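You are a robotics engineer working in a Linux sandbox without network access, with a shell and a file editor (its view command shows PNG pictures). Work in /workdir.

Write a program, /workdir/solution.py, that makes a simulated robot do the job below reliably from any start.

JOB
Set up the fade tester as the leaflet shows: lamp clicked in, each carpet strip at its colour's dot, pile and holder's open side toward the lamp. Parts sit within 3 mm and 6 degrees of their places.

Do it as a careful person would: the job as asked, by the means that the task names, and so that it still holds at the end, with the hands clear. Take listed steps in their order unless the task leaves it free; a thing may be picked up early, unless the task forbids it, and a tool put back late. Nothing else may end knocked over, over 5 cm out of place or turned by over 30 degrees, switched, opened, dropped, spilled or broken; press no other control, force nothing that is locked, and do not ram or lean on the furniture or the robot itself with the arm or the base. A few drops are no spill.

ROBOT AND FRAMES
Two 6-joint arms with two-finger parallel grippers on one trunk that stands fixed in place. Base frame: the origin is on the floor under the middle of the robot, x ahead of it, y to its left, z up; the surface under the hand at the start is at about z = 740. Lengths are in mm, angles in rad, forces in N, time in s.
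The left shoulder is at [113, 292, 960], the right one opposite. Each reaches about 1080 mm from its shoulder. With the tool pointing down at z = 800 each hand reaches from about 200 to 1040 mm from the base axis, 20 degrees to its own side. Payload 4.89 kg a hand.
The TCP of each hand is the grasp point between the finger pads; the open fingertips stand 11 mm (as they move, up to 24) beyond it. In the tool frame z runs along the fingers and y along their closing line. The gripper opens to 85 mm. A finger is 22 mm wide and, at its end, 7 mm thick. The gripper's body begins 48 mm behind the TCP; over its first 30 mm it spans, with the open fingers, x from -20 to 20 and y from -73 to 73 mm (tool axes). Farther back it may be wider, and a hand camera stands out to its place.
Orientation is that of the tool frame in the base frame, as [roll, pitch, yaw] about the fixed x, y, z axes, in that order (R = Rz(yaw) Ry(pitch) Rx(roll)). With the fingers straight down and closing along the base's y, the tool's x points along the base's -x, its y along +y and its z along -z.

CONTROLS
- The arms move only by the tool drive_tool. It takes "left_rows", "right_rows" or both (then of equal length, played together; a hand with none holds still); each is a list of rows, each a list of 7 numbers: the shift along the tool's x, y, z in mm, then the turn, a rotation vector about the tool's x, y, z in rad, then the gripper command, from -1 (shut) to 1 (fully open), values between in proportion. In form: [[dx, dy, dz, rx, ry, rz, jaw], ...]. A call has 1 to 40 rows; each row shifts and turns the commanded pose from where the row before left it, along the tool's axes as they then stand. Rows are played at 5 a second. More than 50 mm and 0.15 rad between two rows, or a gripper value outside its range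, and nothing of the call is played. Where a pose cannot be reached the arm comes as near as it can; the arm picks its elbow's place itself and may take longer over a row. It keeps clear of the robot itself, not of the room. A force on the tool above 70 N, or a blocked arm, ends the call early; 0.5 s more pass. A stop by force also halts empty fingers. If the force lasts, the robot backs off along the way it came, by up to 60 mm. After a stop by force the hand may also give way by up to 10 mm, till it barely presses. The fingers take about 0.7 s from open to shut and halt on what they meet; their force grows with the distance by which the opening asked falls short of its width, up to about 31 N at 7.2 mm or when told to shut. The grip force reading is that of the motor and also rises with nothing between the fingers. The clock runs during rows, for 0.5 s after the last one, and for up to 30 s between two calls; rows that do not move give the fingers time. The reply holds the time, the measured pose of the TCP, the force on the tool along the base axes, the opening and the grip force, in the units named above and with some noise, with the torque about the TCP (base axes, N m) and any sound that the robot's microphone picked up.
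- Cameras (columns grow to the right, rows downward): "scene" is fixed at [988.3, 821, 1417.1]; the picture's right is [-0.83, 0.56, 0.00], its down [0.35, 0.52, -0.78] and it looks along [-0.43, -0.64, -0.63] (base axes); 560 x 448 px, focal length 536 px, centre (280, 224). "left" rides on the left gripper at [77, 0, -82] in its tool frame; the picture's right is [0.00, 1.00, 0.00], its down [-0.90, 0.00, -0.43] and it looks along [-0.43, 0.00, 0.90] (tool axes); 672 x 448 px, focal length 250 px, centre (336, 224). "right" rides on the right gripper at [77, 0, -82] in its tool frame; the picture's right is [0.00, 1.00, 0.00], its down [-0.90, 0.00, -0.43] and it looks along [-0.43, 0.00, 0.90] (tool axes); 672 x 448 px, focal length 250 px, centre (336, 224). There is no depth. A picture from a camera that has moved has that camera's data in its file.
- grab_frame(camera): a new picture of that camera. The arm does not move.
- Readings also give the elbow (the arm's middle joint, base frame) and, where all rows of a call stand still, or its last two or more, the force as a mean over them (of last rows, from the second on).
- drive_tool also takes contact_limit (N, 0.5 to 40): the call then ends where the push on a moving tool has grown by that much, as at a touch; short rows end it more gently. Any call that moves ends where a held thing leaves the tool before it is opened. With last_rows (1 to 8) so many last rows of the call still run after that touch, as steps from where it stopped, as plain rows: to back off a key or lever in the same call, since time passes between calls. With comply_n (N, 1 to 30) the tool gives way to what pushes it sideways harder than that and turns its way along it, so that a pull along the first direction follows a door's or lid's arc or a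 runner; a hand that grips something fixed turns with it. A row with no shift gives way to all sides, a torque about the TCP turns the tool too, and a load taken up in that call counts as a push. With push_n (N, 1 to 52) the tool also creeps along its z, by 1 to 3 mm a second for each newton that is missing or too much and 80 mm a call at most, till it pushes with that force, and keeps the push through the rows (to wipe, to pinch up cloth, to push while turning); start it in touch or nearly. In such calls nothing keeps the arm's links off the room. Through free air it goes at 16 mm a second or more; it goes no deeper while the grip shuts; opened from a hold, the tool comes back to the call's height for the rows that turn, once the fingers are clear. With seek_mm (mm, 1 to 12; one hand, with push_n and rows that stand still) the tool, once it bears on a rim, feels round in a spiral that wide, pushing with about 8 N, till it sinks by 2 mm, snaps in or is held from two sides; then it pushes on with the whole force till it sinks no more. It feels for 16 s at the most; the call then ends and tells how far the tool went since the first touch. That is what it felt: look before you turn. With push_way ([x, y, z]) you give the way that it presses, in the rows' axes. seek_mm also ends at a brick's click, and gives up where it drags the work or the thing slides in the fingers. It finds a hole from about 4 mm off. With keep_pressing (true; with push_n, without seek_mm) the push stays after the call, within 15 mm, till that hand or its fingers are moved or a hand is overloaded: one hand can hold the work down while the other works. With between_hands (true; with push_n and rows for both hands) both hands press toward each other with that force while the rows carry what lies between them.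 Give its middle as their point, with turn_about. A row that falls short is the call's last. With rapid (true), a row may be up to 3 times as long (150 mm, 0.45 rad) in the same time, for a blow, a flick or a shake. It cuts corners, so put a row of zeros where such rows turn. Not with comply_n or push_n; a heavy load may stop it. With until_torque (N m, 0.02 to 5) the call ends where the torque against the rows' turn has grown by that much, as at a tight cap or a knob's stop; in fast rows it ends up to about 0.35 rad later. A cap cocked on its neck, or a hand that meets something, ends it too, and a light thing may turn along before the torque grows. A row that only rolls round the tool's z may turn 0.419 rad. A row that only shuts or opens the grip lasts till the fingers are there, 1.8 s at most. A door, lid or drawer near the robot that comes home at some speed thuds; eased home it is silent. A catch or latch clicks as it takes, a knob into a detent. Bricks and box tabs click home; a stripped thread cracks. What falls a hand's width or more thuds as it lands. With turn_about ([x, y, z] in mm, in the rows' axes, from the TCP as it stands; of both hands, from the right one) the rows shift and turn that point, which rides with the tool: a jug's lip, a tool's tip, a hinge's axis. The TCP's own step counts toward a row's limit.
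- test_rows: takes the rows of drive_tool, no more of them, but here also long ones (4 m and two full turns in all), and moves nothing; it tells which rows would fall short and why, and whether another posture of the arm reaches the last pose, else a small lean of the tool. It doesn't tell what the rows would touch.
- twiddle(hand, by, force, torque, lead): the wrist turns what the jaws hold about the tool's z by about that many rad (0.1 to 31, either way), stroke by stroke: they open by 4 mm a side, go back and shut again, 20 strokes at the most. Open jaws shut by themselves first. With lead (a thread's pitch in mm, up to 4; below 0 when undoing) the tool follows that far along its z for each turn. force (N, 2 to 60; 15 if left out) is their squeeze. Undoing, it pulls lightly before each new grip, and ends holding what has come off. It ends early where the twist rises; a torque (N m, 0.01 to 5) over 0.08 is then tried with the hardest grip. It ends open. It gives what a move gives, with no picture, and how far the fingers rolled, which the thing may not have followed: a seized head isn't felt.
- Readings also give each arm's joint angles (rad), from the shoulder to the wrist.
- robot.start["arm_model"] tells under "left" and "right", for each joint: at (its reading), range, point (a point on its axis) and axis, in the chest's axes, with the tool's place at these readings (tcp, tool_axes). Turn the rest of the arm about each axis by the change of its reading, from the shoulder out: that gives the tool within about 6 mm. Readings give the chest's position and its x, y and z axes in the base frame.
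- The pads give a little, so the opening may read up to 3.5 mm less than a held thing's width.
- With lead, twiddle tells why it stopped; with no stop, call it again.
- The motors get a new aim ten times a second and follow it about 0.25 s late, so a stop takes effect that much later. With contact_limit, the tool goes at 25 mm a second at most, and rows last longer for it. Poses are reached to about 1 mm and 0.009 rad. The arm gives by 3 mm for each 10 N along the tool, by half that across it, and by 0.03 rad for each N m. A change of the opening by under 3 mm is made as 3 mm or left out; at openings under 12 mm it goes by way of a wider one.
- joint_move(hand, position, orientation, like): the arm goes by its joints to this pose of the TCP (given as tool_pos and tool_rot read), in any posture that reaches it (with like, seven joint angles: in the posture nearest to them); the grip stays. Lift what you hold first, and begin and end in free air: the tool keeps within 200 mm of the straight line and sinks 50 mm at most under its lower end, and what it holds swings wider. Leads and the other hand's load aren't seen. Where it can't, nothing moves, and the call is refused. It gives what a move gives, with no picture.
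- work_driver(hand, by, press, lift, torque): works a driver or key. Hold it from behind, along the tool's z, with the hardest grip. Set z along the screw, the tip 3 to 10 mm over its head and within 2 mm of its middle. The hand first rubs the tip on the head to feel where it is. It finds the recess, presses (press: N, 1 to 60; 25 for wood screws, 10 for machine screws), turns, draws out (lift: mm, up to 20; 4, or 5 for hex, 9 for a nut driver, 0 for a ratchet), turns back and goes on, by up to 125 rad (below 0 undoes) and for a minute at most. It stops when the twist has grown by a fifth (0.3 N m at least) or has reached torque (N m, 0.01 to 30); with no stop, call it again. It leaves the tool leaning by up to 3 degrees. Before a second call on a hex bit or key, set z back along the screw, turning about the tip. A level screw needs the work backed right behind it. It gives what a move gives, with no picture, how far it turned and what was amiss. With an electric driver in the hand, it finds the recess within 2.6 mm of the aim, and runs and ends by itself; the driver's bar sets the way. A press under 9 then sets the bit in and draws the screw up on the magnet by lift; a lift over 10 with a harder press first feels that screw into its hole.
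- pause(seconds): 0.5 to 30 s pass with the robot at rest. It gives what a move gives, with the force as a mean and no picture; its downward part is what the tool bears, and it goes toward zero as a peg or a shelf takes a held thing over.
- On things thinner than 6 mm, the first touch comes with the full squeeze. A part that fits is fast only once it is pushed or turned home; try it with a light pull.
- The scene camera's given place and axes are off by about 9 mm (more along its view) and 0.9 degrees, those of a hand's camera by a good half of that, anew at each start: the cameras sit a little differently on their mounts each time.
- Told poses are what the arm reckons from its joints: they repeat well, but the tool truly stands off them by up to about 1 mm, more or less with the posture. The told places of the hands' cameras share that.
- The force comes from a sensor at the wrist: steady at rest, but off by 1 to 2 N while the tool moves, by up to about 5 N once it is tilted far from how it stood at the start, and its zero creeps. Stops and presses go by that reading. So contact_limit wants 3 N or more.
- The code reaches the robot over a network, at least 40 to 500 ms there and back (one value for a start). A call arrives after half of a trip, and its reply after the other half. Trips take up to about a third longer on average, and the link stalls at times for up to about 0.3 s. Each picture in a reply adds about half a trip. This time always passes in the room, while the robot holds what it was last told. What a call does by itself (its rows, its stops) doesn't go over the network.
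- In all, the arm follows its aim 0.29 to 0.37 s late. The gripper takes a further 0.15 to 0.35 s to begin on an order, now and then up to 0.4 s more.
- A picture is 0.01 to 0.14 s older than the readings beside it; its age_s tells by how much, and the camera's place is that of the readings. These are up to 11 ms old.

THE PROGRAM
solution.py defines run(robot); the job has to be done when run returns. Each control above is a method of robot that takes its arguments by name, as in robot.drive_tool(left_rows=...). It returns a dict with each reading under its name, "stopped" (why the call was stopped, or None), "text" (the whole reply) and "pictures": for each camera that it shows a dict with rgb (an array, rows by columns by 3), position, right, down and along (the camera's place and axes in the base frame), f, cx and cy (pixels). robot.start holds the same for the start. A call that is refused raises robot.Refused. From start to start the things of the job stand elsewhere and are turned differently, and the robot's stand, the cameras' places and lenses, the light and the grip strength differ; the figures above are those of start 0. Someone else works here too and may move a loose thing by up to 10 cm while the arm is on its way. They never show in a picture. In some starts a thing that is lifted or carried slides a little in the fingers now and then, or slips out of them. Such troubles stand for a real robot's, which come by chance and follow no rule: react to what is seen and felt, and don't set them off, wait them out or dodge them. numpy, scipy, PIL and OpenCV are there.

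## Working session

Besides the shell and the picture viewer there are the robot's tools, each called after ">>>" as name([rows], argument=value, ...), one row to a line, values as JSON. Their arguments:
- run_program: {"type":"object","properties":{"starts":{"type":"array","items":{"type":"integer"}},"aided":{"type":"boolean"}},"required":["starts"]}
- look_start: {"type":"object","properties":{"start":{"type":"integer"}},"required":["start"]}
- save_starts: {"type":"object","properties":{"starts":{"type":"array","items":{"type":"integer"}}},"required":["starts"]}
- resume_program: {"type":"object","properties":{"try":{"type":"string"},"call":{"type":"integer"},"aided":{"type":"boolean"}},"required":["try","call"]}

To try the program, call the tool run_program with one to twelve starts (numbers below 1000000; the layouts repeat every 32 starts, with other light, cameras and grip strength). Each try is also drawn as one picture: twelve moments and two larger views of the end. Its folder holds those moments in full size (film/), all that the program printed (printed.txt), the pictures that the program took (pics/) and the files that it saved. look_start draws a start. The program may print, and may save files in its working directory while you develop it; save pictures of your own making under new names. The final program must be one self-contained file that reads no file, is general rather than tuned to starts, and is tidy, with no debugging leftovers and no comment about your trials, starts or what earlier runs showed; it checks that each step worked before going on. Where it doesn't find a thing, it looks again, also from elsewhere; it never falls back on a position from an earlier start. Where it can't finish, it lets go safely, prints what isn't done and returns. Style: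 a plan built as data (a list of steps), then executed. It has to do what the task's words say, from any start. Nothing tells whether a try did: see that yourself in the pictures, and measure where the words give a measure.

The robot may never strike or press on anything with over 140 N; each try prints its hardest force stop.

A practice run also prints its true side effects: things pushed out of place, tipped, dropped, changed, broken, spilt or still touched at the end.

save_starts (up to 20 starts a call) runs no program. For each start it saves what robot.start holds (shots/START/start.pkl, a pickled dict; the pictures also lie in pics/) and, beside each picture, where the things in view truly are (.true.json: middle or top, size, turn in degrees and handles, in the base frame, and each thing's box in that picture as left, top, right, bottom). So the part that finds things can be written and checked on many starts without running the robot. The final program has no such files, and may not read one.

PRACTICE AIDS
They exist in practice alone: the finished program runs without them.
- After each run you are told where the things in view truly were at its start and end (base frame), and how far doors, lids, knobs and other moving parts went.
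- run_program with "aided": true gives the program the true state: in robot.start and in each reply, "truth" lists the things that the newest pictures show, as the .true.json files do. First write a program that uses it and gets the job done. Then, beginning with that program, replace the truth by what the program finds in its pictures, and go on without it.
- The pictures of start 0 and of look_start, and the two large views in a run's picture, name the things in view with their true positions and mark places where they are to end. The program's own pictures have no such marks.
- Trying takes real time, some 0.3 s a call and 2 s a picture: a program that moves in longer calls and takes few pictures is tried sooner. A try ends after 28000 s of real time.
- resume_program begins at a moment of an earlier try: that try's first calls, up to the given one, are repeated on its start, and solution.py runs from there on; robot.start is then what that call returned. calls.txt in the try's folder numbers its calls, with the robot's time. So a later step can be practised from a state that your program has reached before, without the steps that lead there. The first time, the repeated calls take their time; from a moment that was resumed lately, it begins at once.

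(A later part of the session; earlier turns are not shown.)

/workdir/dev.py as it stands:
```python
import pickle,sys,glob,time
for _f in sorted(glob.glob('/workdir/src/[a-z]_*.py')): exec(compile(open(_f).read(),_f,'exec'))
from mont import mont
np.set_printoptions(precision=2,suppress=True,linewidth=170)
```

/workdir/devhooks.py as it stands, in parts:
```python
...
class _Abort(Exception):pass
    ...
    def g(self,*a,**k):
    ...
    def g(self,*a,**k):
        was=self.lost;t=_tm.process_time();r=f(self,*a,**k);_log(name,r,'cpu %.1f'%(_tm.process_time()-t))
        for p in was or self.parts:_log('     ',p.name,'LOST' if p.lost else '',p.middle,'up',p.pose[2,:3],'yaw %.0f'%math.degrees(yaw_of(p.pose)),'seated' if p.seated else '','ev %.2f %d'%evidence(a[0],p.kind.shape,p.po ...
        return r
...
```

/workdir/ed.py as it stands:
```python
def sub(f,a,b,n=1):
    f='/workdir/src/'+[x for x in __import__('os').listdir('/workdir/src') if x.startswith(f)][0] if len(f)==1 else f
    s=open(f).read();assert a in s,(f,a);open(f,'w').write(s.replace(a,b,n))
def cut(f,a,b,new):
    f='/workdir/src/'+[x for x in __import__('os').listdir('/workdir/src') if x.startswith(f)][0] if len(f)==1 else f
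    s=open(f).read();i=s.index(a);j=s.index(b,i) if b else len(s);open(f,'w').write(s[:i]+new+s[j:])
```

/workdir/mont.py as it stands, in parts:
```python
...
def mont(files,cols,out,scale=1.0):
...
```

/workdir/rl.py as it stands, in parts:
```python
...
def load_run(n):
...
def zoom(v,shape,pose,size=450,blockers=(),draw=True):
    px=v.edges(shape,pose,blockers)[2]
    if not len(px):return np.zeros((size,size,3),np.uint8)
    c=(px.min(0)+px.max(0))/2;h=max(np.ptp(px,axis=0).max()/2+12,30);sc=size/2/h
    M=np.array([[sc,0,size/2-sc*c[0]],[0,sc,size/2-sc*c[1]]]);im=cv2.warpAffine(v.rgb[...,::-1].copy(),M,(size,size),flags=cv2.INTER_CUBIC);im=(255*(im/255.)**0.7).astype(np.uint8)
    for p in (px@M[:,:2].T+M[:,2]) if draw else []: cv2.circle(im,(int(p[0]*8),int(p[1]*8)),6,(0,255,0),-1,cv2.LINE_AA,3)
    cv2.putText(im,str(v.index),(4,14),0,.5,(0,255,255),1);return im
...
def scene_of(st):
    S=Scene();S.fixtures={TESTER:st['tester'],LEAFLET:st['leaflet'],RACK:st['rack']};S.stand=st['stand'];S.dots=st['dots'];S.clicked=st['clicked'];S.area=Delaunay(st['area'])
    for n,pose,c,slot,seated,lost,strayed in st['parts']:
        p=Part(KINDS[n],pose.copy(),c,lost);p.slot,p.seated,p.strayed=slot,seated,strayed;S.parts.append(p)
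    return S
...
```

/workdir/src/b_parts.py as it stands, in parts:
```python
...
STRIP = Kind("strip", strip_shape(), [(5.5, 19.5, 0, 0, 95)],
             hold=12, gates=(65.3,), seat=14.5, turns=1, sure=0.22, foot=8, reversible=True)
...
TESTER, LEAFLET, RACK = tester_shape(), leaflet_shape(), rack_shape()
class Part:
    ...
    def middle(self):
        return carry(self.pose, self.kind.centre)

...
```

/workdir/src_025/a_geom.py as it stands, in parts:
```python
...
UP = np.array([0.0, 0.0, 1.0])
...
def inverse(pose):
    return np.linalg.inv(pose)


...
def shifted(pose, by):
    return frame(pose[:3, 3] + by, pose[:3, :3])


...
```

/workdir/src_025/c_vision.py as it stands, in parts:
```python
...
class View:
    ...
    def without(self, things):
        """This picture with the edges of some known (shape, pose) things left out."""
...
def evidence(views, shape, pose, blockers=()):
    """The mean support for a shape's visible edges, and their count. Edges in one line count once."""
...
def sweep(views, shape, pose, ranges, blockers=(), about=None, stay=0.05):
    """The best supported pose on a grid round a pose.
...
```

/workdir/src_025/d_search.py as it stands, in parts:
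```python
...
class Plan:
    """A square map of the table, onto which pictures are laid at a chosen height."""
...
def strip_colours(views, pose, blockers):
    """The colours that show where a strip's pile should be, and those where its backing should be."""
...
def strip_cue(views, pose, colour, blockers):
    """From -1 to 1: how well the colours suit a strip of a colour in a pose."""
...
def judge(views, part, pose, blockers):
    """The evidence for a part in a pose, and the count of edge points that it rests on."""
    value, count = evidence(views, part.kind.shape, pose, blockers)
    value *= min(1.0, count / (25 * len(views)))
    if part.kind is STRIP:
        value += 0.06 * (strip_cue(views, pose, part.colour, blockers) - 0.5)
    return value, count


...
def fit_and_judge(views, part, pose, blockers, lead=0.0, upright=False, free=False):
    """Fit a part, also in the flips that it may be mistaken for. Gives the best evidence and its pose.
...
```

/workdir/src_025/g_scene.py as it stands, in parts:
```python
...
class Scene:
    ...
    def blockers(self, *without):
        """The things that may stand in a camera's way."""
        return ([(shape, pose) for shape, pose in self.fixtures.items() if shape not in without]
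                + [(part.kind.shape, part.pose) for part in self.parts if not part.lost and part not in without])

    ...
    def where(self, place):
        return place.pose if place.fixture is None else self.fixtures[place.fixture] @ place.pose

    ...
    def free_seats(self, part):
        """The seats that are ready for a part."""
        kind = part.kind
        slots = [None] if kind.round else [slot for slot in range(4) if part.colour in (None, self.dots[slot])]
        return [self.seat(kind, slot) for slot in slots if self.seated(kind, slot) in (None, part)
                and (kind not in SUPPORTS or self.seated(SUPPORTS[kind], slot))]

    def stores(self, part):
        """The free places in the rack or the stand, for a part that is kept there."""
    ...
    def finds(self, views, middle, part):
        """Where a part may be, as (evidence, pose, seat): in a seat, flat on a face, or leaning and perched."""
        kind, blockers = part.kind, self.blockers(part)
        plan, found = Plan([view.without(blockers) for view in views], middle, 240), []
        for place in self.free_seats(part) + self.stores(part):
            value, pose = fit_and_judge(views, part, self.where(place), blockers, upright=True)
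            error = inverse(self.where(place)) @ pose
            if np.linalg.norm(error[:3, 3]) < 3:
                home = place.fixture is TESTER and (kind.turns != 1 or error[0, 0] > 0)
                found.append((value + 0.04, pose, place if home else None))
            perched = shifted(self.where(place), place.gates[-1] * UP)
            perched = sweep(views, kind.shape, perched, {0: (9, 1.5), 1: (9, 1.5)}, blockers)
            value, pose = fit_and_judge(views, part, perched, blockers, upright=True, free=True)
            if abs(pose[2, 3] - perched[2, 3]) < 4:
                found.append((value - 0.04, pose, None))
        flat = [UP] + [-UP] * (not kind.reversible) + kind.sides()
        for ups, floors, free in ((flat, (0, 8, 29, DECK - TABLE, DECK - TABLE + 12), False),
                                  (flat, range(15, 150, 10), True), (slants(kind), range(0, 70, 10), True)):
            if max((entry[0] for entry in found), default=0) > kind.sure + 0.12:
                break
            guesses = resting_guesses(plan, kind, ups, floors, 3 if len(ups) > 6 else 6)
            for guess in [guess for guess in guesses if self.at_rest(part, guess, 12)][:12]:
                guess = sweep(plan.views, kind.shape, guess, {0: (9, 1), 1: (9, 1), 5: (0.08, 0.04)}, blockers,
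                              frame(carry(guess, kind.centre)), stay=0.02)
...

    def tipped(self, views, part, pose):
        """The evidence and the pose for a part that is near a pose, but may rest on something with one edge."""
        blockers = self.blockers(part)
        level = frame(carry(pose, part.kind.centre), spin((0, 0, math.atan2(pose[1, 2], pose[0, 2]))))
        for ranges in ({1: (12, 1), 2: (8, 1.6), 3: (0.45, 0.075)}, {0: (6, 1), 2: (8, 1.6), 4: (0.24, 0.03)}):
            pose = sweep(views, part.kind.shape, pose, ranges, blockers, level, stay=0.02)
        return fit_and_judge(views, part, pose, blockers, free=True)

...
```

```bash
cd /workdir; awk '$1+0>430' runs/026_start46/log.txt | grep -v "^ *[0-9.]* *look [0-9]* .*look_about" | head -150 | cut -c1-190
```

```text
 431.0    feel [ -0.1  -0.  -36. ] 5 free [911.02 135.26 771.73] F [ 0.  -0.3  0.3] gap 64.3
 434.9 put left place(- [ 555.85 -168.84  749.  ] None)
 436.9    STOPPED stopped in row 5 (left hand): the held thing left the tool; the commanded pose is now the measured one
 436.9    LOST holder [896.28 158.24 938.66] by play
 436.9 TROUBLE in put the holder slipped out of the fingers
 436.9 TROUBLE in fit the holder slipped out of the fingers
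 441.4 find_lost
 441.4 look_about [896.28 158.24 938.66] 0.0
 459.6 search None cpu 57.8
 459.6       holder  [848.82 130.86 773.71] up [-0.48 -0.88  0.01] yaw 108  ev 0.42 869
 459.6 fit the holder at the yellow dot
 459.6 take left holder grasp(w18 c11.4 tilt66)
 502.1 look 52 left take call 225
 502.1    fit sight_loose d [ 0.34  0.21  0.01 -0.    0.    0.01] at [880.52 141.32 773.4 ] ev 0.55 58
 502.1    fit sight_loose d [ 0.    0.01  0.02 -0.    0.   -0.01] at [880.52 141.33 773.41] ev 0.55 57
 502.1    fit sight_loose d [ 0.    0.01  0.02 -0.    0.   -0.01] at [817.79 120.82 774.07] ev 0.55 57
 502.1    fit sight_loose d [ 0.    0.01  0.02 -0.    0.   -0.01] at [817.79 120.82 774.07] ev 0.55 57
 502.1    fit missing d [ 1.13 -0.31  0.21  0.    0.    0.07] at [868.1  167.37 748.51] ev 0.10 178
 502.1    LOST green strip [867.5  168.38 795.8 ] by check
 502.1 TROUBLE in take the green strip is not where it was
 502.1 TROUBLE in fit the green strip is not where it was
 502.1 find_lost
 502.1 look_about [867.5  168.38 795.8 ] 0.0
 519.5 search None cpu 41.7
 519.5       green strip LOST [867.5  168.38 795.8 ] up [-0. -0.  1.] yaw -44  ev 0.19 787
 519.5 look_about [853.37  66.23 759.35] 0.25
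 565.8 search None cpu 47.8
 565.8       green strip  [853.37  66.23 759.35] up [ 0. -1. -0.] yaw -177  ev 0.26 929
 565.8 fit the holder at the yellow dot
 565.8 take left holder grasp(w18 c16.8 tilt120)
 602.8 look 61 left take call 243
 602.8    fit sight_loose d [ 0.81  0.52  0.06  0.    0.   -0.09] at [880.34 141.79 773.45] ev 0.41 210
 602.8    fit sight_loose d [-0.02 -0.01  0.07  0.    0.   -0.16] at [880.35 141.69 773.52] ev 0.40 144
 602.8    fit sight_loose d [ 0.02 -0.    0.06  0.    0.   -0.15] at [817.58 121.45 774.17] ev 0.40 137
 602.8    fit sight_loose d [ 0.02  0.02  0.03  0.    0.   -0.08] at [817.59 121.43 774.14] ev 0.41 174
 602.8    fit missing d [ 0.76  0.59 -0.23 -0.    0.   -0.37] at [850.11 113.85 758.77] ev 0.12 159
 605.5    feel [  1.1 -13.9 -33.2] 5 touch [839.82 156.35 839.06] F [-0.2 -0.6  3. ] gap 42.4
 605.5    LOST holder [848.96 131.58 773.78] by take
 605.5 TROUBLE in take the fingers met something at the holder
 605.5 TROUBLE in fit the fingers met something at the holder
 609.2 find_lost
 609.2 look_about [848.96 131.58 773.78] 0.0
 630.4 search None cpu 56.5
 630.4       holder  [848.77 131.03 773.35] up [-0.48 -0.88  0.  ] yaw 108  ev 0.42 884
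 630.4 fit the holder at the yellow dot
 630.4 take left holder grasp(w18 c12.4 tilt99)
 674.1 look 66 left take call 258
 674.1    fit sight_loose d [-1.34 -0.28  0.06 -0.   -0.   -0.59] at [883.13 137.84 773.35] ev 0.10 220
 674.1    fit sight_loose d [-1.22 -0.3   0.03 -0.   -0.   -0.48] at [882.01 137.28 773.38] ev 0.13 182
 674.1    fit sight_loose d [-1.16 -0.26  0.04  0.   -0.   -0.36] at [820.49 113.59 773.51] ev 0.11 217
 674.1    fit sight_loose d [-1.07 -0.35  0.03 -0.   -0.   -0.13] at [820.62 113.38 773.5 ] ev 0.12 260
 674.1    LOST holder [848.77 131.03 773.35] by sight_loose
 674.1 TROUBLE in take the holder is not as it was
 674.1 TROUBLE in fit the holder is not as it was
 674.1 find_lost
 674.1 look_about [848.77 131.03 773.35] 0.0
 691.2 search None cpu 62.8
 691.2       holder  [848.57 131.04 773.7 ] up [-0.49 -0.87  0.  ] yaw 107  ev 0.41 885
 691.2 fit the holder at the yellow dot
 691.2 take left holder grasp(w18 c13.6 tilt107)
 734.9 TROUBLE in take the left arm fell short
 734.9 TROUBLE in fit the left arm fell short
 734.9 fit the holder at the yellow dot
 734.9 take left holder grasp(w18 c18.0 tilt70)
 744.4 TROUBLE in take the left arm fell short
 744.4 TROUBLE in fit the left arm fell short
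 744.4 fit the holder at the yellow dot
 744.4 take left holder grasp(w18 c20.1 tilt104)
 759.3 look 71 left take call 271
 759.3    fit sight_loose d [-0.37  0.65  0.01  0.    0.   -0.15] at [881.77 144.27 773.71] ev 0.10 279
 759.3    fit sight_loose d [ 0.05 -0.   -0.02  0.    0.    0.28] at [881.77 144.42 773.69] ev 0.02 195
 759.3    fit sight_loose d [ 0.15  0.13 -0.04  0.   -0.    0.46] at [818.84 124.99 773.67] ev 0.06 178
 759.3    fit sight_loose d [ 0.16  0.24 -0.03  0.   -0.    0.62] at [818.88 125.02 773.68] ev 0.07 231
 759.3    LOST holder [848.57 131.04 773.7 ] by sight_loose
 759.3 TROUBLE in take the holder is not as it was
 759.3 TROUBLE in fit the holder is not as it was
 759.3 find_lost
 759.3 look_about [848.57 131.04 773.7 ] 0.0
 779.1 search None cpu 51.7
 779.1       holder LOST [848.57 131.04 773.7 ] up [-0.49 -0.87  0.  ] yaw 107  ev -0.03 887
 779.1 look_about [862.86 108.18 760.88] 0.25
 824.4    LOST green strip [853.37  66.23 759.35] by check
 824.4 search None cpu 10.4
 824.4       green strip  [868.   167.96 796.02] up [-0. -0.  1.] yaw -44  ev 0.40 845
 824.4       holder  [863.   107.3  755.35] up [0.99 0.05 0.14] yaw -44  ev 0.47 700
 824.4 fit the holder at the yellow dot
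 824.4 take left holder grasp(w46 c9.4 tilt82)
 848.3 look 80 left take call 289
 848.3    fit sight_loose d [ 0.06 -0.   -0.15  0.    0.    0.35] at [892.94  94.12 750.49] ev 0.51 176
 848.3    fit sight_loose d [-0.01  0.   -0.06  0.    0.    0.07] at [892.94  94.16 750.43] ev 0.35 237
 848.3    fit sight_loose d [-0.01  0.    0.14 -0.    0.    0.03] at [833.15 120.47 760.04] ev 0.31 218
 848.3    fit sight_loose d [-0.03  0.01 -0.01  0.    0.    0.02] at [833.14 120.48 759.89] ev 0.55 145
 853.2    feel [  0.3   0.6 -36. ] 5 free [881.9   98.75 770.34] F [-0.4 -0.4  0.5] gap 73.2
 857.1 put left place(- [ 555.85 -168.84  749.  ] None)
 864.2 look 81 left enter call 296
 864.2    held d [-0.22  0.13  0.54 -0.07  0.17 -0.32] ev 0.40 186
 867.6    feel [ -0.   -0.  -22.5] 5 free [-183.86 -208.15  -29.26] F [-0.5 -0.8 -0.3] gap 46.8
 872.8    feel [-0.  -0.  -8.8] 4 touch [-183.27 -209.21  -33.89] F [ 0.2 -0.4  1.7] gap 46.8
 876.7 look 82 left put call 305
 876.7    fit sight_put d [-0.88 -0.12 -0.45  0.1   0.08  0.34] at [ 554.97 -170.29  748.12] ev 0.54 182
 876.7 fit the holder at the yellow dot
 876.7 take right holder grasp(w46 c8.0 tilt40)
 889.9 look 83 right take call 308
 889.9    fit sight_loose d [-0.01  0.03  0.07  0.    0.    0.19] at [ 555.04 -171.2   748.19] ev 0.50 180
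 889.9    fit sight_loose d [-0.04  0.06  0.09  0.    0.    0.02] at [ 555.02 -171.14  748.29] ev 0.32 245
 889.9    fit sight_loose d [-0.04  0.08  0.13 -0.   -0.    0.04] at [ 521.71 -114.14  748.42] ev 0.31 225
 889.9    fit sight_loose d [-0.04  0.08  0.1  -0.   -0.    0.02] at [ 521.71 -114.14  748.39] ev 0.54 153
 893.6    feel [ -0.2  -0.1 -36. ] 5 free [ 521.53 -112.99  763.69] F [-1.   2.2 -1.9] gap 66.4
 897.5 put right place(T [ -0.   -64.05  -0.7 ] 3)
 903.1 look 84 right enter call 314
 903.1    held d [-0.21  1.08  0.01  0.03 -0.26 -0.18] ev 0.45 180
 903.1    fit sight_fixture d [ 0.22  0.04  0.32  0.   -0.    0.02] at [739.57  38.78 783.98] ev 0.48 449
 906.6    feel [ -0.   -0.  -22.8] 5 free [  0.09 -64.1   17.84] F [-2.4 -2.2  0. ] gap 46.4
 909.9    feel [-0.  -0.  -9.2] 4 free [  0.29 -64.07   7.12] F [-2.7 -2.3  0.1] gap 46.4
 912.3    feel [ -0.   -0.  -15.8] 6 touch [  0.11 -64.16  -0.53] F [-2.5 -1.9  1.6] gap 46.4
 916.2 look 85 right put call 322
 916.2    fit sight_fixture d [-0.04  0.05  0.16 -0.   -0.    0.01] at [739.53  38.83 784.14] ev 0.48 360
 916.2    fit sight_put d [-0.01  0.32  0.02 -0.02 -0.03 -0.13] at [739.85 -25.21 783.46] ev 0.53 149
 916.2 fit the strip at the red dot
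 916.2 take left red strip grasp(w39 c0.0 tilt0)
 928.5 look 86 left take call 325
 928.5    fit sight_loose d [-0.26  0.53 -0.25  0.    0.    0.22] at [825.28 207.88 748.09] ev 0.41 139
 928.5    fit sight_loose d [ 1.42  0.03  0.07  0.   -0.    0.88] at [826.7  207.91 748.17] ev 0.27 179
 932.2    feel [ -0.  -0. -36.] 5 free [825.17 208.08 845.63] F [-0.4 -0.5  0.8] gap 60.0
 936.1 put left place(T [64.05  0.   14.5 ] 0)
 950.7 look 87 left enter call 332
 950.7    held d [-0.06 -0.01  0.38  0.03 -0.03 -0.29] ev 0.40 180
 950.7    fit sight_fixture d [-0.26 -0.4  -0.09  0.   -0.    0.  ] at [739.27  39.43 784.05] ev 0.52 318
 950.7    fit aim_for d [-0.05 -0.09 -0.01 -0.07 -0.   -0.11] at [803.79  39.62 782.95] ev 0.34 157
 954.2    feel [ -0.   -0.  -22.3] 5 free [64.06  0.01 70.02] F [ 0.4 -0.8  0.9] gap 38.8
 957.4    feel [-0.  -0.  -8.6] 4 free [64.07  0.51 60.51] F [-0.1 -0.4  0.5] gap 38.8
 961.9    feel [ -0.  -0. -54.] 6 touch [64.46  0.41 14.81] F [ 0.8 -0.2  2.3] gap 38.8
 965.8 look 88 left put call 340
 965.8    fit sight_fixture d [ 0.2   0.01  0.02  0.   -0.    0.  ] at [739.47  39.43 784.07] ev 0.51 346
 965.8    fit sight_put d [ 0.04 -0.29 -0.38  0.02  0.04  0.1 ] at [803.56  40.15 798.2 ] ev 0.47 111
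 965.8 fit the strip at the blue dot
 965.8 take left blue strip grasp(w39 c0.0 tilt0)
 980.8 look 89 left take call 343
 980.8    fit sight_loose d [ 0.19  0.35 -0.12 -0.    0.   -0.3 ] at [741.65 287.83 748.12] ev 0.39 139
 980.8    fit sight_loose d [ 1.95 -0.87  0.18 -0.    0.   -0.42] at [743.6  286.96 748.31] ev 0.22 148
 985.7    feel [ -0.  -0. -36.] 5 free [741.75 287.47 845.08] F [-0.2 -0.5  0.9] gap 58.9
 989.5 put left place(T [ 0.   64.05 14.5 ] 1)
1000.6 look 90 left enter call 351
1000.6    held d [ 0.44 -0.08 -0.02  0.1  -0.06 -0.03] ev 0.38 180
1000.6    fit sight_fixture d [ 0.    0.01 -0.15  0.    0.    0.03] at [739.47  39.45 783.92] ev 0.52 322
1000.6    fit aim_for d [-0.07  0.14 -0.02  0.03  0.12 -0.05] at [739.44 103.63 782.83] ev 0.38 156
1004.2    feel [ -0.   -0.  -22.7] 5 free [ 0.49 64.83 70.42] F [ 0.1 -0.7  0.7] gap 38.8
1008.4    feel [-0.  -0.  -8.9] 4 free [ 0.59 64.03 60.42] F [ 0.3 -0.5  0.6] gap 38.8
1012.6    feel [ -0.   -0.  -53.9] 6 touch [ 0.79 64.32 15.02] F [-0.8 -0.2  1.9] gap 38.8
1016.5 look 91 left put call 360
```

```bash
cd /workdir && cat > t56.py <<'E'
from rl import *
D,R,view=load_run('26/46');ims=[]
S=scene_of(R[52]['state']);g=[p for p in S.parts if p.colour=='green'][0]
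for i in (48,49,50,51,52,53,54,55,56,57,58,59):
    v=view(i);ims.append(zoom(v,STRIP.shape,g.pose,300,S.blockers(g)))
mont(ims,4,'view/ov.png')
E
python3 t56.py
```

```text
(no output)
```

View /workdir/view/ov.png

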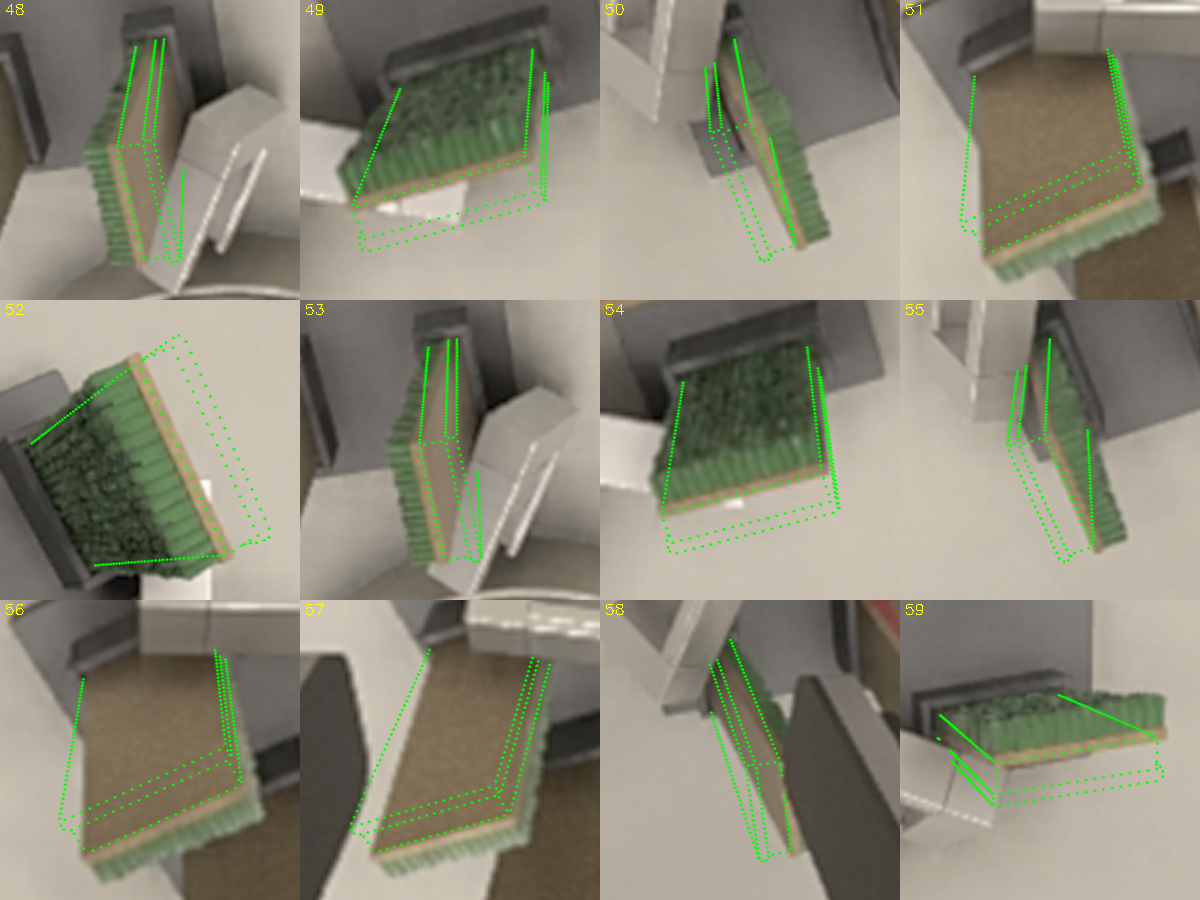

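```bash
cd /workdir && cat > t56.py <<'E'
from rl import *
D,R,view=load_run('26/46');ims=[]
S=scene_of(R[61]['state']);g=[p for p in S.parts if p.colour=='green'][0]
V=[view(i) for i in (53,54,55,56,57,58,59,60)]
B=S.blockers(g)
for W in (V[:4],V[4:]):print(evidence(W,STRIP.shape,g.pose,B),evidence([v.without(B) for v in W],STRIP.shape,g.pose,B),strip_cue(W,g.pose,'green',B),[len(x) for x in strip_colours(W,g.pose,B)])
for v in V:ims.append(zoom(v,STRIP.shape,g.pose,300,B))
mont(ims,4,'view/ov.png')
E
python3 t56.py; grep -n "held d\|feel\|TROUBLE\|put \|take " runs/026_start48/log.txt | awk -F: '$2+0>380 && $2+0<620' | cut -c1-170 | head -90
```

```text
(0.30685443746421126, 870) (0.30734047531442044, 870) -0.7065595104915338 [117, 48]
(0.26495085528870943, 929) (0.26696048536954314, 929) -0.545184915653012 [48, 34]
159: 393.5 look 39 right take call 176
162: 397.5    feel [  0.   0. -36.] 5 free [ 626.33 -177.81  810.32] F [-0.5  0.3 -0.1] gap 65.7
163: 401.6 put right place(T [-64.05   0.    -0.7 ] 2)
165: 408.9    held d [-0.75  0.65 -0.32 -0.04  0.18  0.15] ev 0.47 192
167: 412.8    feel [ -0.   -0.  -23.2] 5 free [-63.54  -0.13  17.3 ] F [0.  0.1 0.1] gap 46.4
168: 416.3    feel [-0.  -0.  -9.2] 4 free [-63.88  -0.26   7.09] F [0.2 0.1 0.5] gap 46.4
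169: 418.8    feel [ -0.   -0.  -15.8] 6 touch [-63.84   0.01  -0.8 ] F [0.4 0.3 2. ] gap 46.4
170: 422.9 look 41 right put call 190
172: 422.9    fit sight_put d [ 0.02  0.07 -0.12  0.03  0.07  0.25] at [640.34   2.82 782.99] ev 0.49 161
174: 422.9 take left holder grasp(w18 c10.5 tilt30)
175: 435.9 look 42 left take call 193
178: 441.2    feel [  0.   0. -36.] 5 free [981.28 130.3  811.51] F [-0.5 -0.8 -3.3] gap 38.4
179: 445.3 put left place(T [ -0.   -64.05  -0.7 ] 3)
181: 460.9    held d [-0.05  0.08 -1.1   0.04  9.82 -0.23] ev 0.51 144
183: 465.1    feel [ -0.   -0.  -24.7] 5 free [ -0.27 -63.53  17.25] F [-0.4 -2.  -2.2] gap 18.5
184: 468.7    feel [-0.  -0.  -9.1] 4 touch [  0.63 -63.91  10.25] F [-0.1 -1.5 -0.9] gap 18.5
185: 473.4    feel [-0. -0. -9.] 4 touch [  1.43 -64.04  10.05] F [ 0.3 -1.3 -0.4] gap 18.5
186: 478.0    feel [-0.  -0.  -8.8] 4 touch [ -0.27 -63.42  10.25] F [ 0.1 -1.6 -0.5] gap 18.5
187: 482.2    feel [-0.  -0.  -8.8] 4 touch [ -0.02 -64.17  13.19] F [ 0.1 -1.4 -2.6] gap 18.5
189: 483.4    held d [-0.12 -0.01  0.18  0.1   0.01 -0.07] ev 0.50 143
191: 487.6    feel [-0.  -0.  -9.9] 4 touch [  0.04 -64.1   10.07] F [ 0.1 -1.1 -0.9] gap 18.5
192: 492.5    feel [-0.  -0.  -8.5] 4 touch [  0.64 -63.3    9.77] F [ 0.1 -1.3 -1. ] gap 18.5
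193: 497.4    feel [-0.  -0.  -9.1] 4 touch [ -1.36 -63.81  10.37] F [ 0.5 -1.6 -1.1] gap 18.5
194: 502.8    feel [-0.  -0.  -8.3] 4 touch [  0.67 -64.08  12.65] F [ 0.  -0.6 -2.7] gap 18.5
196: 504.1    held d [-0.09 -0.2   0.11  0.1  -0.02 -0.04] ev 0.49 142
198: 508.4    feel [-0.  -0.  -9.4] 4 touch [  2.   -64.19   9.04] F [ 0.  -1.6 -0.6] gap 18.5
199: 512.7    feel [-0.  -0.  -8.8] 4 touch [  0.3  -63.12  11.55] F [-0.4 -4.8 -2.7] gap 18.5
200: 517.7    feel [-0.  -0.  -8.3] 4 touch [ -2.   -63.27   9.73] F [-0.1 -2.  -1.1] gap 18.5
201: 522.0    feel [-0.  -0.  -9.3] 4 touch [ -2.95 -64.23  11.71] F [ 0.2  0.4 -3. ] gap 18.5
202: 527.5    feel [-0.  -0.  -9.7] 4 touch [  1.04 -64.53  13.18] F [-0.2 -0.4 -2. ] gap 18.5
204: 528.8    held d [-0.05  0.34  0.1   0.07 -0.03 -0.18] ev 0.49 142
206: 533.0    feel [-0.  -0.  -9.3] 4 touch [  2.16 -63.53   9.01] F [-0.6 -2.9 -1. ] gap 18.5
207: 537.5    feel [-0.  -0.  -8.7] 4 touch [ -1.02 -63.26   9.79] F [-0.3 -3.5 -2.9] gap 18.5
208: 542.3    feel [-0.  -0.  -9.6] 4 touch [ -2.64 -64.35   9.91] F [ 0.4 -0.7 -0.6] gap 18.5
209: 546.4    feel [-0.  -0.  -9.1] 4 touch [ -0.89 -67.03  15.55] F [ 0.1 -1.4 -0.4] gap 18.5
210: 551.4    feel [ -0.   -0.  -11.4] 4 touch [  2.27 -64.19   9.29] F [-0.1 -1.2 -0.7] gap 18.5
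211: 552.7 TROUBLE in put the holder does not go in
212: 552.7 TROUBLE in fit the holder does not go in
213: 552.7 put left place(- [ 454.31 -147.14  740.  ] None)
215: 560.9    held d [ 0.03  0.05  0.23 -0.05  0.03  0.03] ev 0.47 143
216: 564.8    feel [ -0.   -0.  -22.5] 5 free [-250.05 -149.61  -37.92] F [-1.1 -2.  -0.7] gap 18.5
217: 567.6    feel [-0.  -0.  -9.2] 4 touch [-250.15 -149.51  -40.62] F [-1.5 -2.2  0.6] gap 18.5
218: 571.7 look 48 left put call 271
219: 571.7    fit sight_put d [-0.31 -0.4   0.17  0.02  0.13 -0.2 ] at [ 455.5  -147.61  740.17] ev 0.30 132
221: 571.7 take right holder grasp(w46 c2.0 tilt10)
222: 584.4 look 49 right take call 274
225: 589.8    feel [ -0.   0. -36.] 5 free [ 463.48 -148.96  809.98] F [-0.3  0.1  0.4] gap 66.4
226: 593.9 put right place(T [ -0.   -64.05  -0.7 ] 3)
228: 604.0    held d [ 0.1   0.5   0.54  0.02 -0.03  0.01] ev 0.51 192
230: 608.0    feel [ -0.   -0.  -21.8] 5 free [  0.01 -63.41  16.94] F [-0.2 -0.1 -0.7] gap 46.4
231: 612.5    feel [-0.  -0.  -8.4] 4 free [ -0.59 -63.91   7.34] F [-0.6 -0.5 -0.7] gap 46.4
232: 615.1    feel [ -0.  -0. -16.] 6 touch [  0.37 -64.41  -1.16] F [-0.3  0.   0.9] gap 46.4
233: 619.3 look 51 right put call 291
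235: 619.3    fit sight_put d [ 0.19  0.2  -0.27  0.01 -0.08 -0.12] at [704.66 -60.92 782.84] ev 0.51 161
237: 619.3 take left red strip grasp(w39 c0.0 tilt0)
```

View /workdir/view/ov.png

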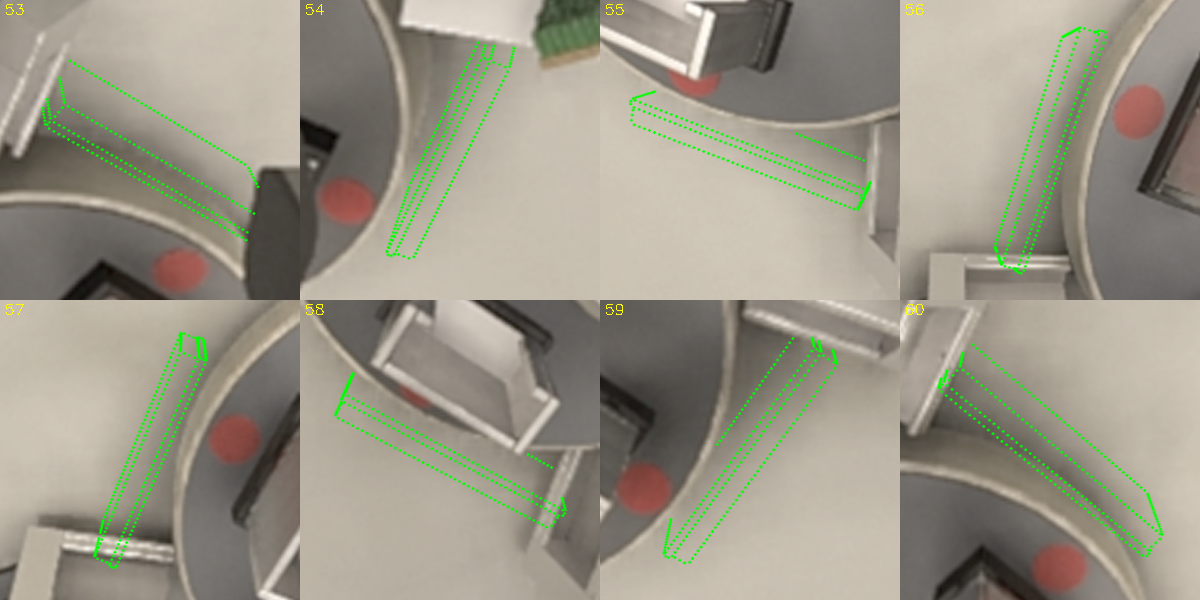

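```bash
cd /workdir && cat > t57.py <<'E'
from rl import *
import collections
out=collections.defaultdict(list)
for run in sorted(glob.glob('runs/02[3-6]_start*')):
    n,s=run.split('/')[1].split('_start');D,R,view=load_run(f'{int(n)}/{s}')
    for i,r in enumerate(R[:-1]):
        if r['by'] not in('take','put'):continue
        S=scene_of(R[i+1]['state']) if r['by']=='put' else scene_of(r['state']);v=None
        for p in S.parts:
            if p.kind is STRIP and not p.lost and np.linalg.norm(p.middle[:2]-r['tool'][:2,3])<25 and abs(p.middle[2]+100-r['tool'][2,3])<60:
                v=v or view(i);B=S.blockers(p)
                if evidence([v],STRIP.shape,p.pose,B)[0]>0.2:out[p.colour,r['by']].append((round(float(strip_cue([v],p.pose,p.colour,B)),2),s,i))
    last=[i for i,r in enumerate(R) if r['by']=='look_about'][-4:]
    S=scene_of(R[last[0]]['state']);V=[view(i) for i in last]
    for p in S.parts:
        if p.kind is STRIP and not p.lost:out[p.colour,'end'].append((round(float(strip_cue(V,p.pose,p.colour,S.blockers(p))),2),s,0))
for k,v in sorted(out.items()):print(k,len(v),sorted(v)[:4],np.median([x[0] for x in v]))
E
time python3 t57.py
```

```text
Traceback (most recent call last):
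  File "/workdir/t57.py", line 14, in <module>
    S=scene_of(R[last[0]]['state']);V=[view(i) for i in last]
                 ~~~~^^^
IndexError: list index out of range

real	0m3.494s
user	0m3.093s
sys	0m0.275s
```

```bash
cd /workdir && sed -i 's/^    S=scene_of(R\[last\[0\]\]/    if not last:continue\n&/' t57.py && time python3 t57.py
```

```text
('blue', 'end') 30 [(0.79, '48', 0), (0.79, '51', 0), (0.8, '50', 0), (0.81, '10', 0)] 0.82
('blue', 'put') 36 [(0.18, '13', 64), (0.2, '49', 67), (0.26, '35', 65), (0.26, '45', 68)] 0.7
('blue', 'take') 30 [(0.44, '46', 89), (0.55, '50', 48), (0.61, '40', 48), (0.63, '21', 48)] 0.75
('green', 'end') 30 [(-0.82, '50', 0), (-0.23, '48', 0), (0.17, '10', 0), (0.17, '32', 0)] 0.49
('green', 'put') 30 [(0.52, '50', 53), (0.53, '34', 53), (0.53, '40', 53), (0.62, '13', 55)] 0.735
('green', 'take') 30 [(0.55, '50', 51), (0.56, '40', 51), (0.61, '20', 51), (0.62, '19', 66)] 0.74
('red', 'end') 30 [(0.15, '35', 0), (0.31, '13', 0), (0.33, '10', 0), (0.34, '32', 0)] 0.475
('red', 'put') 31 [(0.46, '34', 47), (0.46, '40', 47), (0.48, '19', 62), (0.49, '21', 47)] 0.56
('red', 'take') 30 [(0.38, '40', 45), (0.48, '34', 45), (0.51, '13', 47), (0.56, '49', 50)] 0.67
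('yellow', 'end') 30 [(-0.18, '40', 0), (-0.05, '47', 0), (0.1, '36', 0), (0.12, '51', 0)] 0.315
('yellow', 'put') 32 [(0.33, '33', 69), (0.45, '16', 74), (0.45, '50', 56), (0.5, '20', 56)] 0.63
('yellow', 'take') 30 [(0.49, '40', 54), (0.59, '21', 54), (0.59, '50', 54), (0.6, '13', 56)] 0.725
real	0m18.854s
user	0m17.669s
sys	0m0.638s
```

```bash
cd /workdir && cat > /tmp/e.py <<'E'
import sys;sys.path.insert(0,'/workdir')
from ed import *
sub('d','''        value += 0.06 * (strip_cue(views, pose, part.colour, blockers) - 0.5)
''','''        value += np.interp(strip_cue(views, pose, part.colour, blockers), (-1, 0, 1), (-0.19, -0.03, 0.03))
''')
sub('g','''        kind, blockers = part.kind, self.blockers(part)
        plan, found = Plan([view.without(blockers) for view in views], middle, 240), []
        for place in self.free_seats(part) + self.stores(part):
            value, pose = fit_and_judge(views, part, self.where(place), blockers, upright=True)
            error = inverse(self.where(place)) @ pose
            if np.linalg.norm(error[:3, 3]) < 3:
                home = place.fixture is TESTER and (kind.turns != 1 or error[0, 0] > 0)
                found.append((value + 0.04, pose, place if home else None))
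            perched = shifted(self.where(place), place.gates[-1] * UP)
            perched = sweep(views, kind.shape, perched, {0: (9, 1.5), 1: (9, 1.5)}, blockers)
            value, pose = fit_and_judge(views, part, perched, blockers, upright=True, free=True)
            if abs(pose[2, 3] - perched[2, 3]) < 4:
                found.append((value - 0.04, pose, None))
''','''        kind, blockers = part.kind, self.blockers(part)
        plan = Plan([view.without(blockers) for view in views], middle, 240)
        found = [find for place in self.free_seats(part) + self.stores(part)
                 for find in self.finds_at(views, part, place)]
''')
sub('g','''    def tipped(self''','''    def finds_at(self, views, part, place):
        """The finds of a part that stands in a place, leans in it or is perched on its rim."""
        kind, blockers, target = part.kind, self.blockers(part), self.where(place)
        value, pose = fit_and_judge(views, part, target, blockers, upright=True)
        error = inverse(target) @ pose
        if np.linalg.norm(error[:3, 3]) < 3:
            home = place.fixture is TESTER and (kind.turns != 1 or error[0, 0] > 0)
            yield value + 0.04, pose, place if home else None
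        for rise, ranges in ((0, {3: (0.15, 0.015), 4: (0.15, 0.015)}), (place.gates[-1], {0: (9, 1.5), 1: (9, 1.5)})):
            guess = sweep(views, kind.shape, shifted(target, rise * UP), ranges, blockers)
            value, pose = fit_and_judge(views, part, guess, blockers, upright=True, free=True)
            if abs(pose[2, 3] - guess[2, 3]) < 4:
                yield value - 0.04, pose, None

    def tipped(self''')
sub('g','in a seat, flat on a face, or leaning and perched.','at a seat or store, flat on a face, or aslant.')
E
python3 /tmp/e.py; python3 t32.py 26/46:53:57; cut -c1-150 o32_new.txt | head -70
```

```text
26/46 53 green strip  [864.4  171.39 795.7 ] up [ 0.11 -0.01  0.99] ev 0.42 809 masked 0.31 err -1.0 cpu 4
26/46 57 green strip  [864.4  171.41 796.24] up [ 0.11 -0.    0.99] ev 0.41 713 masked 0.33 err -1.0 cpu 4
22/22 20 holder  [873.1  285.81 772.81] up [0. 0. 1.] ev 0.37 1057 masked 0.37 err 0.8 cpu 10
22/22 28 holder  [818.26 231.27 752.5 ] up [-0.99  0.16 -0.01] ev 0.42 911 masked 0.41 err 0.6 cpu 10
22/22 33 holder  [834.4  373.97 772.4 ] up [ 0. -0.  1.] ev 0.40 1072 masked 0.40 err 1.3 cpu 9
22/22 41 holder  [823.89 238.44 749.44] up [-1.  0. -0.] ev 0.34 1075 masked 0.34 err 10.1 cpu 10
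22/22 46 holder  [823.18 237.24 751.82] up [-0.99  0.15 -0.02] ev 0.39 1031 masked 0.38 err 8.2 cpu 10
22/22 51 holder  [825.15 238.34 749.48] up [-1.  0. -0.] ev 0.33 1076 masked 0.33 err 10.2 cpu 10
22/22 66 red strip LOST [743.09  47.05 922.82] up [0. 0. 1.] ev -0.04 707 masked -0.02 err 192.1 cpu 39
22/22 74 red strip  [807.73 137.49 771.94] up [-0.99 -0.08  0.07] ev 0.25 832 masked 0.24 err 6.0 cpu 39
22/22 83 red strip  [807.33 138.36 771.99] up [-0.98  0.18  0.08] ev 0.31 733 masked 0.27 err 6.2 cpu 39
22/22 92 red strip  [801.69 140.04 764.66] up [-0.86 -0.52  0.01] ev 0.40 858 masked 0.34 err 1.4 cpu 41
22/22 97 blue strip  [771.37 164.97 817.42] up [-0.  0.  1.] ev 0.45 1068 masked 0.36 err 1.1 cpu 4
22/22 106 green strip  [925.04 118.86 795.03] up [0. 0. 1.] ev 0.43 989 masked 0.36 err 0.9 cpu 11
22/22 118 red strip  [804.33 139.64 759.16] up [-0.96  0.29 -0.01] ev 0.39 825 masked 0.35 err 5.1 cpu 19
22/22 124 red strip  [ 522.59 -185.23  759.58] up [ 0.  1. -0.] ev 0.52 1091 masked 0.52 err 1.0 cpu 8
22/22 135 hood  [351.15 -66.2  754.4 ] up [0. 0. 1.] ev 0.57 626 masked 0.57 err 0.9 cpu 6
22/22 146 hood  [478.19  48.91 754.5 ] up [-0.  0.  1.] ev 0.54 680 masked 0.54 err 0.5 cpu 7
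22/22 154 hood  [604.88 -71.75 754.96] up [-0. -0.  1.] ev 0.51 471 masked 0.51 err 1.0 cpu 6
22/7 23 holder  [ 937.76 -111.34  772.95] up [ 0. -0.  1.] ev 0.36 1099 masked 0.36 err 1.4 cpu 9
22/7 34 red strip  [ 746.51 -254.83  758.62] up [-0.97 -0.17  0.15] ev 0.43 786 masked 0.38 err 4.5 cpu 16
22/7 40 blue strip  [ 746.77 -256.23  761.9 ] up [0.84 0.5  0.2 ] ev 0.48 755 masked 0.41 err 113.1 cpu 41
22/7 49 blue strip  [ 746.56 -256.62  761.03] up [0.86 0.46 0.2 ] ev 0.48 755 masked 0.41 err 113.8 cpu 38
22/7 62 blue strip  [ 635.67 -169.67  830.84] up [ 0. -0.  1.] ev 0.45 952 masked 0.32 err 1.6 cpu 9
22/7 67 green strip  [ 783.84 -336.73  795.59] up [ 0. -0.  1.] ev 0.42 843 masked 0.36 err 1.8 cpu 4
22/7 83 hood  [ 402.98 -154.78  754.63] up [0. 0. 1.] ev 0.57 602 masked 0.57 err 1.2 cpu 6
22/7 91 hood  [603.79   0.39 748.81] up [1. 0. 0.] ev 0.51 806 masked 0.51 err 1.3 cpu 6
22/7 96 hood  [ 387.65 -224.95  754.32] up [ 0. -0.  1.] ev 0.57 622 masked 0.57 err 1.7 cpu 5
22/7 104 hood  [419.74  -1.   754.58] up [0. 0. 1.] ev 0.61 620 masked 0.61 err 1.7 cpu 6
```

```bash
cd /workdir && (OMP_NUM_THREADS=1 python3 t32.py 22/22 > o1.txt 2>&1 & OMP_NUM_THREADS=1 python3 t32.py 22/7 > o2.txt 2>&1; wait); cat o1.txt o2.txt | cut -c1-150
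```

```text
22/22 20 holder  [873.1  285.81 772.81] up [0. 0. 1.] ev 0.37 1057 masked 0.37 err 0.8 cpu 10
22/22 28 holder  [818.26 231.27 752.49] up [-0.99  0.16 -0.01] ev 0.42 911 masked 0.41 err 0.6 cpu 10
22/22 33 holder  [834.4  373.97 772.4 ] up [ 0. -0.  1.] ev 0.40 1072 masked 0.40 err 1.3 cpu 9
22/22 41 holder  [818.39 231.01 753.16] up [-0.99  0.17 -0.01] ev 0.44 1021 masked 0.42 err 0.4 cpu 9
22/22 46 holder  [823.61 237.77 750.39] up [-1.  0.  0.] ev 0.34 1075 masked 0.34 err 9.2 cpu 10
22/22 51 holder  [819.48 231.24 753.29] up [-0.99  0.16 -0.02] ev 0.42 1020 masked 0.40 err 0.6 cpu 10
22/22 66 red strip LOST [743.09  47.05 922.82] up [0. 0. 1.] ev -0.04 707 masked -0.02 err 192.1 cpu 37
22/22 74 red strip  [807.73 137.49 771.94] up [-0.99 -0.08  0.07] ev 0.25 832 masked 0.24 err 6.0 cpu 37
22/22 83 red strip  [807.37 138.35 772.08] up [-0.98  0.18  0.07] ev 0.30 761 masked 0.27 err 6.3 cpu 39
22/22 92 red strip  [801.69 140.04 764.66] up [-0.86 -0.52  0.01] ev 0.40 858 masked 0.34 err 1.4 cpu 43
22/22 97 blue strip  [771.37 164.97 817.42] up [-0.  0.  1.] ev 0.45 1068 masked 0.36 err 1.1 cpu 6
22/22 106 green strip  [925.04 118.86 795.03] up [0. 0. 1.] ev 0.43 989 masked 0.36 err 0.9 cpu 13
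22/22 118 red strip  [803.82 139.35 761.29] up [-0.91 -0.42  0.02] ev 0.40 882 masked 0.37 err 2.9 cpu 21
22/22 124 red strip  [ 522.59 -185.23  759.58] up [ 0.  1. -0.] ev 0.52 1091 masked 0.52 err 1.0 cpu 9
22/22 135 hood  [351.15 -66.2  754.4 ] up [0. 0. 1.] ev 0.57 626 masked 0.57 err 0.9 cpu 6
22/22 146 hood  [478.19  48.91 754.5 ] up [-0.  0.  1.] ev 0.54 680 masked 0.54 err 0.5 cpu 7
22/22 154 hood  [604.88 -71.75 754.96] up [-0. -0.  1.] ev 0.51 471 masked 0.51 err 1.0 cpu 7
22/7 23 holder  [ 937.76 -111.34  772.95] up [ 0. -0.  1.] ev 0.36 1099 masked 0.36 err 1.4 cpu 10
22/7 34 red strip  [ 746.62 -254.17  760.41] up [-0.92 -0.35  0.17] ev 0.44 888 masked 0.38 err 2.7 cpu 18
22/7 40 blue strip  [ 788.66 -162.1   795.38] up [-0.   -0.21  0.98] ev 0.33 833 masked 0.25 err 10.2 cpu 40
22/7 49 blue strip  [ 788.72 -162.1   794.96] up [-0.   -0.23  0.97] ev 0.32 820 masked 0.24 err 10.6 cpu 37
22/7 62 blue strip  [ 635.67 -169.67  830.84] up [ 0. -0.  1.] ev 0.45 952 masked 0.32 err 1.6 cpu 10
22/7 67 green strip  [ 783.84 -336.73  795.59] up [ 0. -0.  1.] ev 0.42 843 masked 0.36 err 1.8 cpu 6
22/7 83 hood  [ 402.98 -154.78  754.63] up [0. 0. 1.] ev 0.57 602 masked 0.57 err 1.2 cpu 6
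22/7 91 hood  [603.79   0.39 748.81] up [1. 0. 0.] ev 0.51 806 masked 0.51 err 1.3 cpu 6
22/7 96 hood  [ 387.65 -224.95  754.32] up [ 0. -0.  1.] ev 0.57 622 masked 0.57 err 1.7 cpu 6
22/7 104 hood  [419.74  -1.   754.58] up [0. 0. 1.] ev 0.61 620 masked 0.61 err 1.7 cpu 6
```

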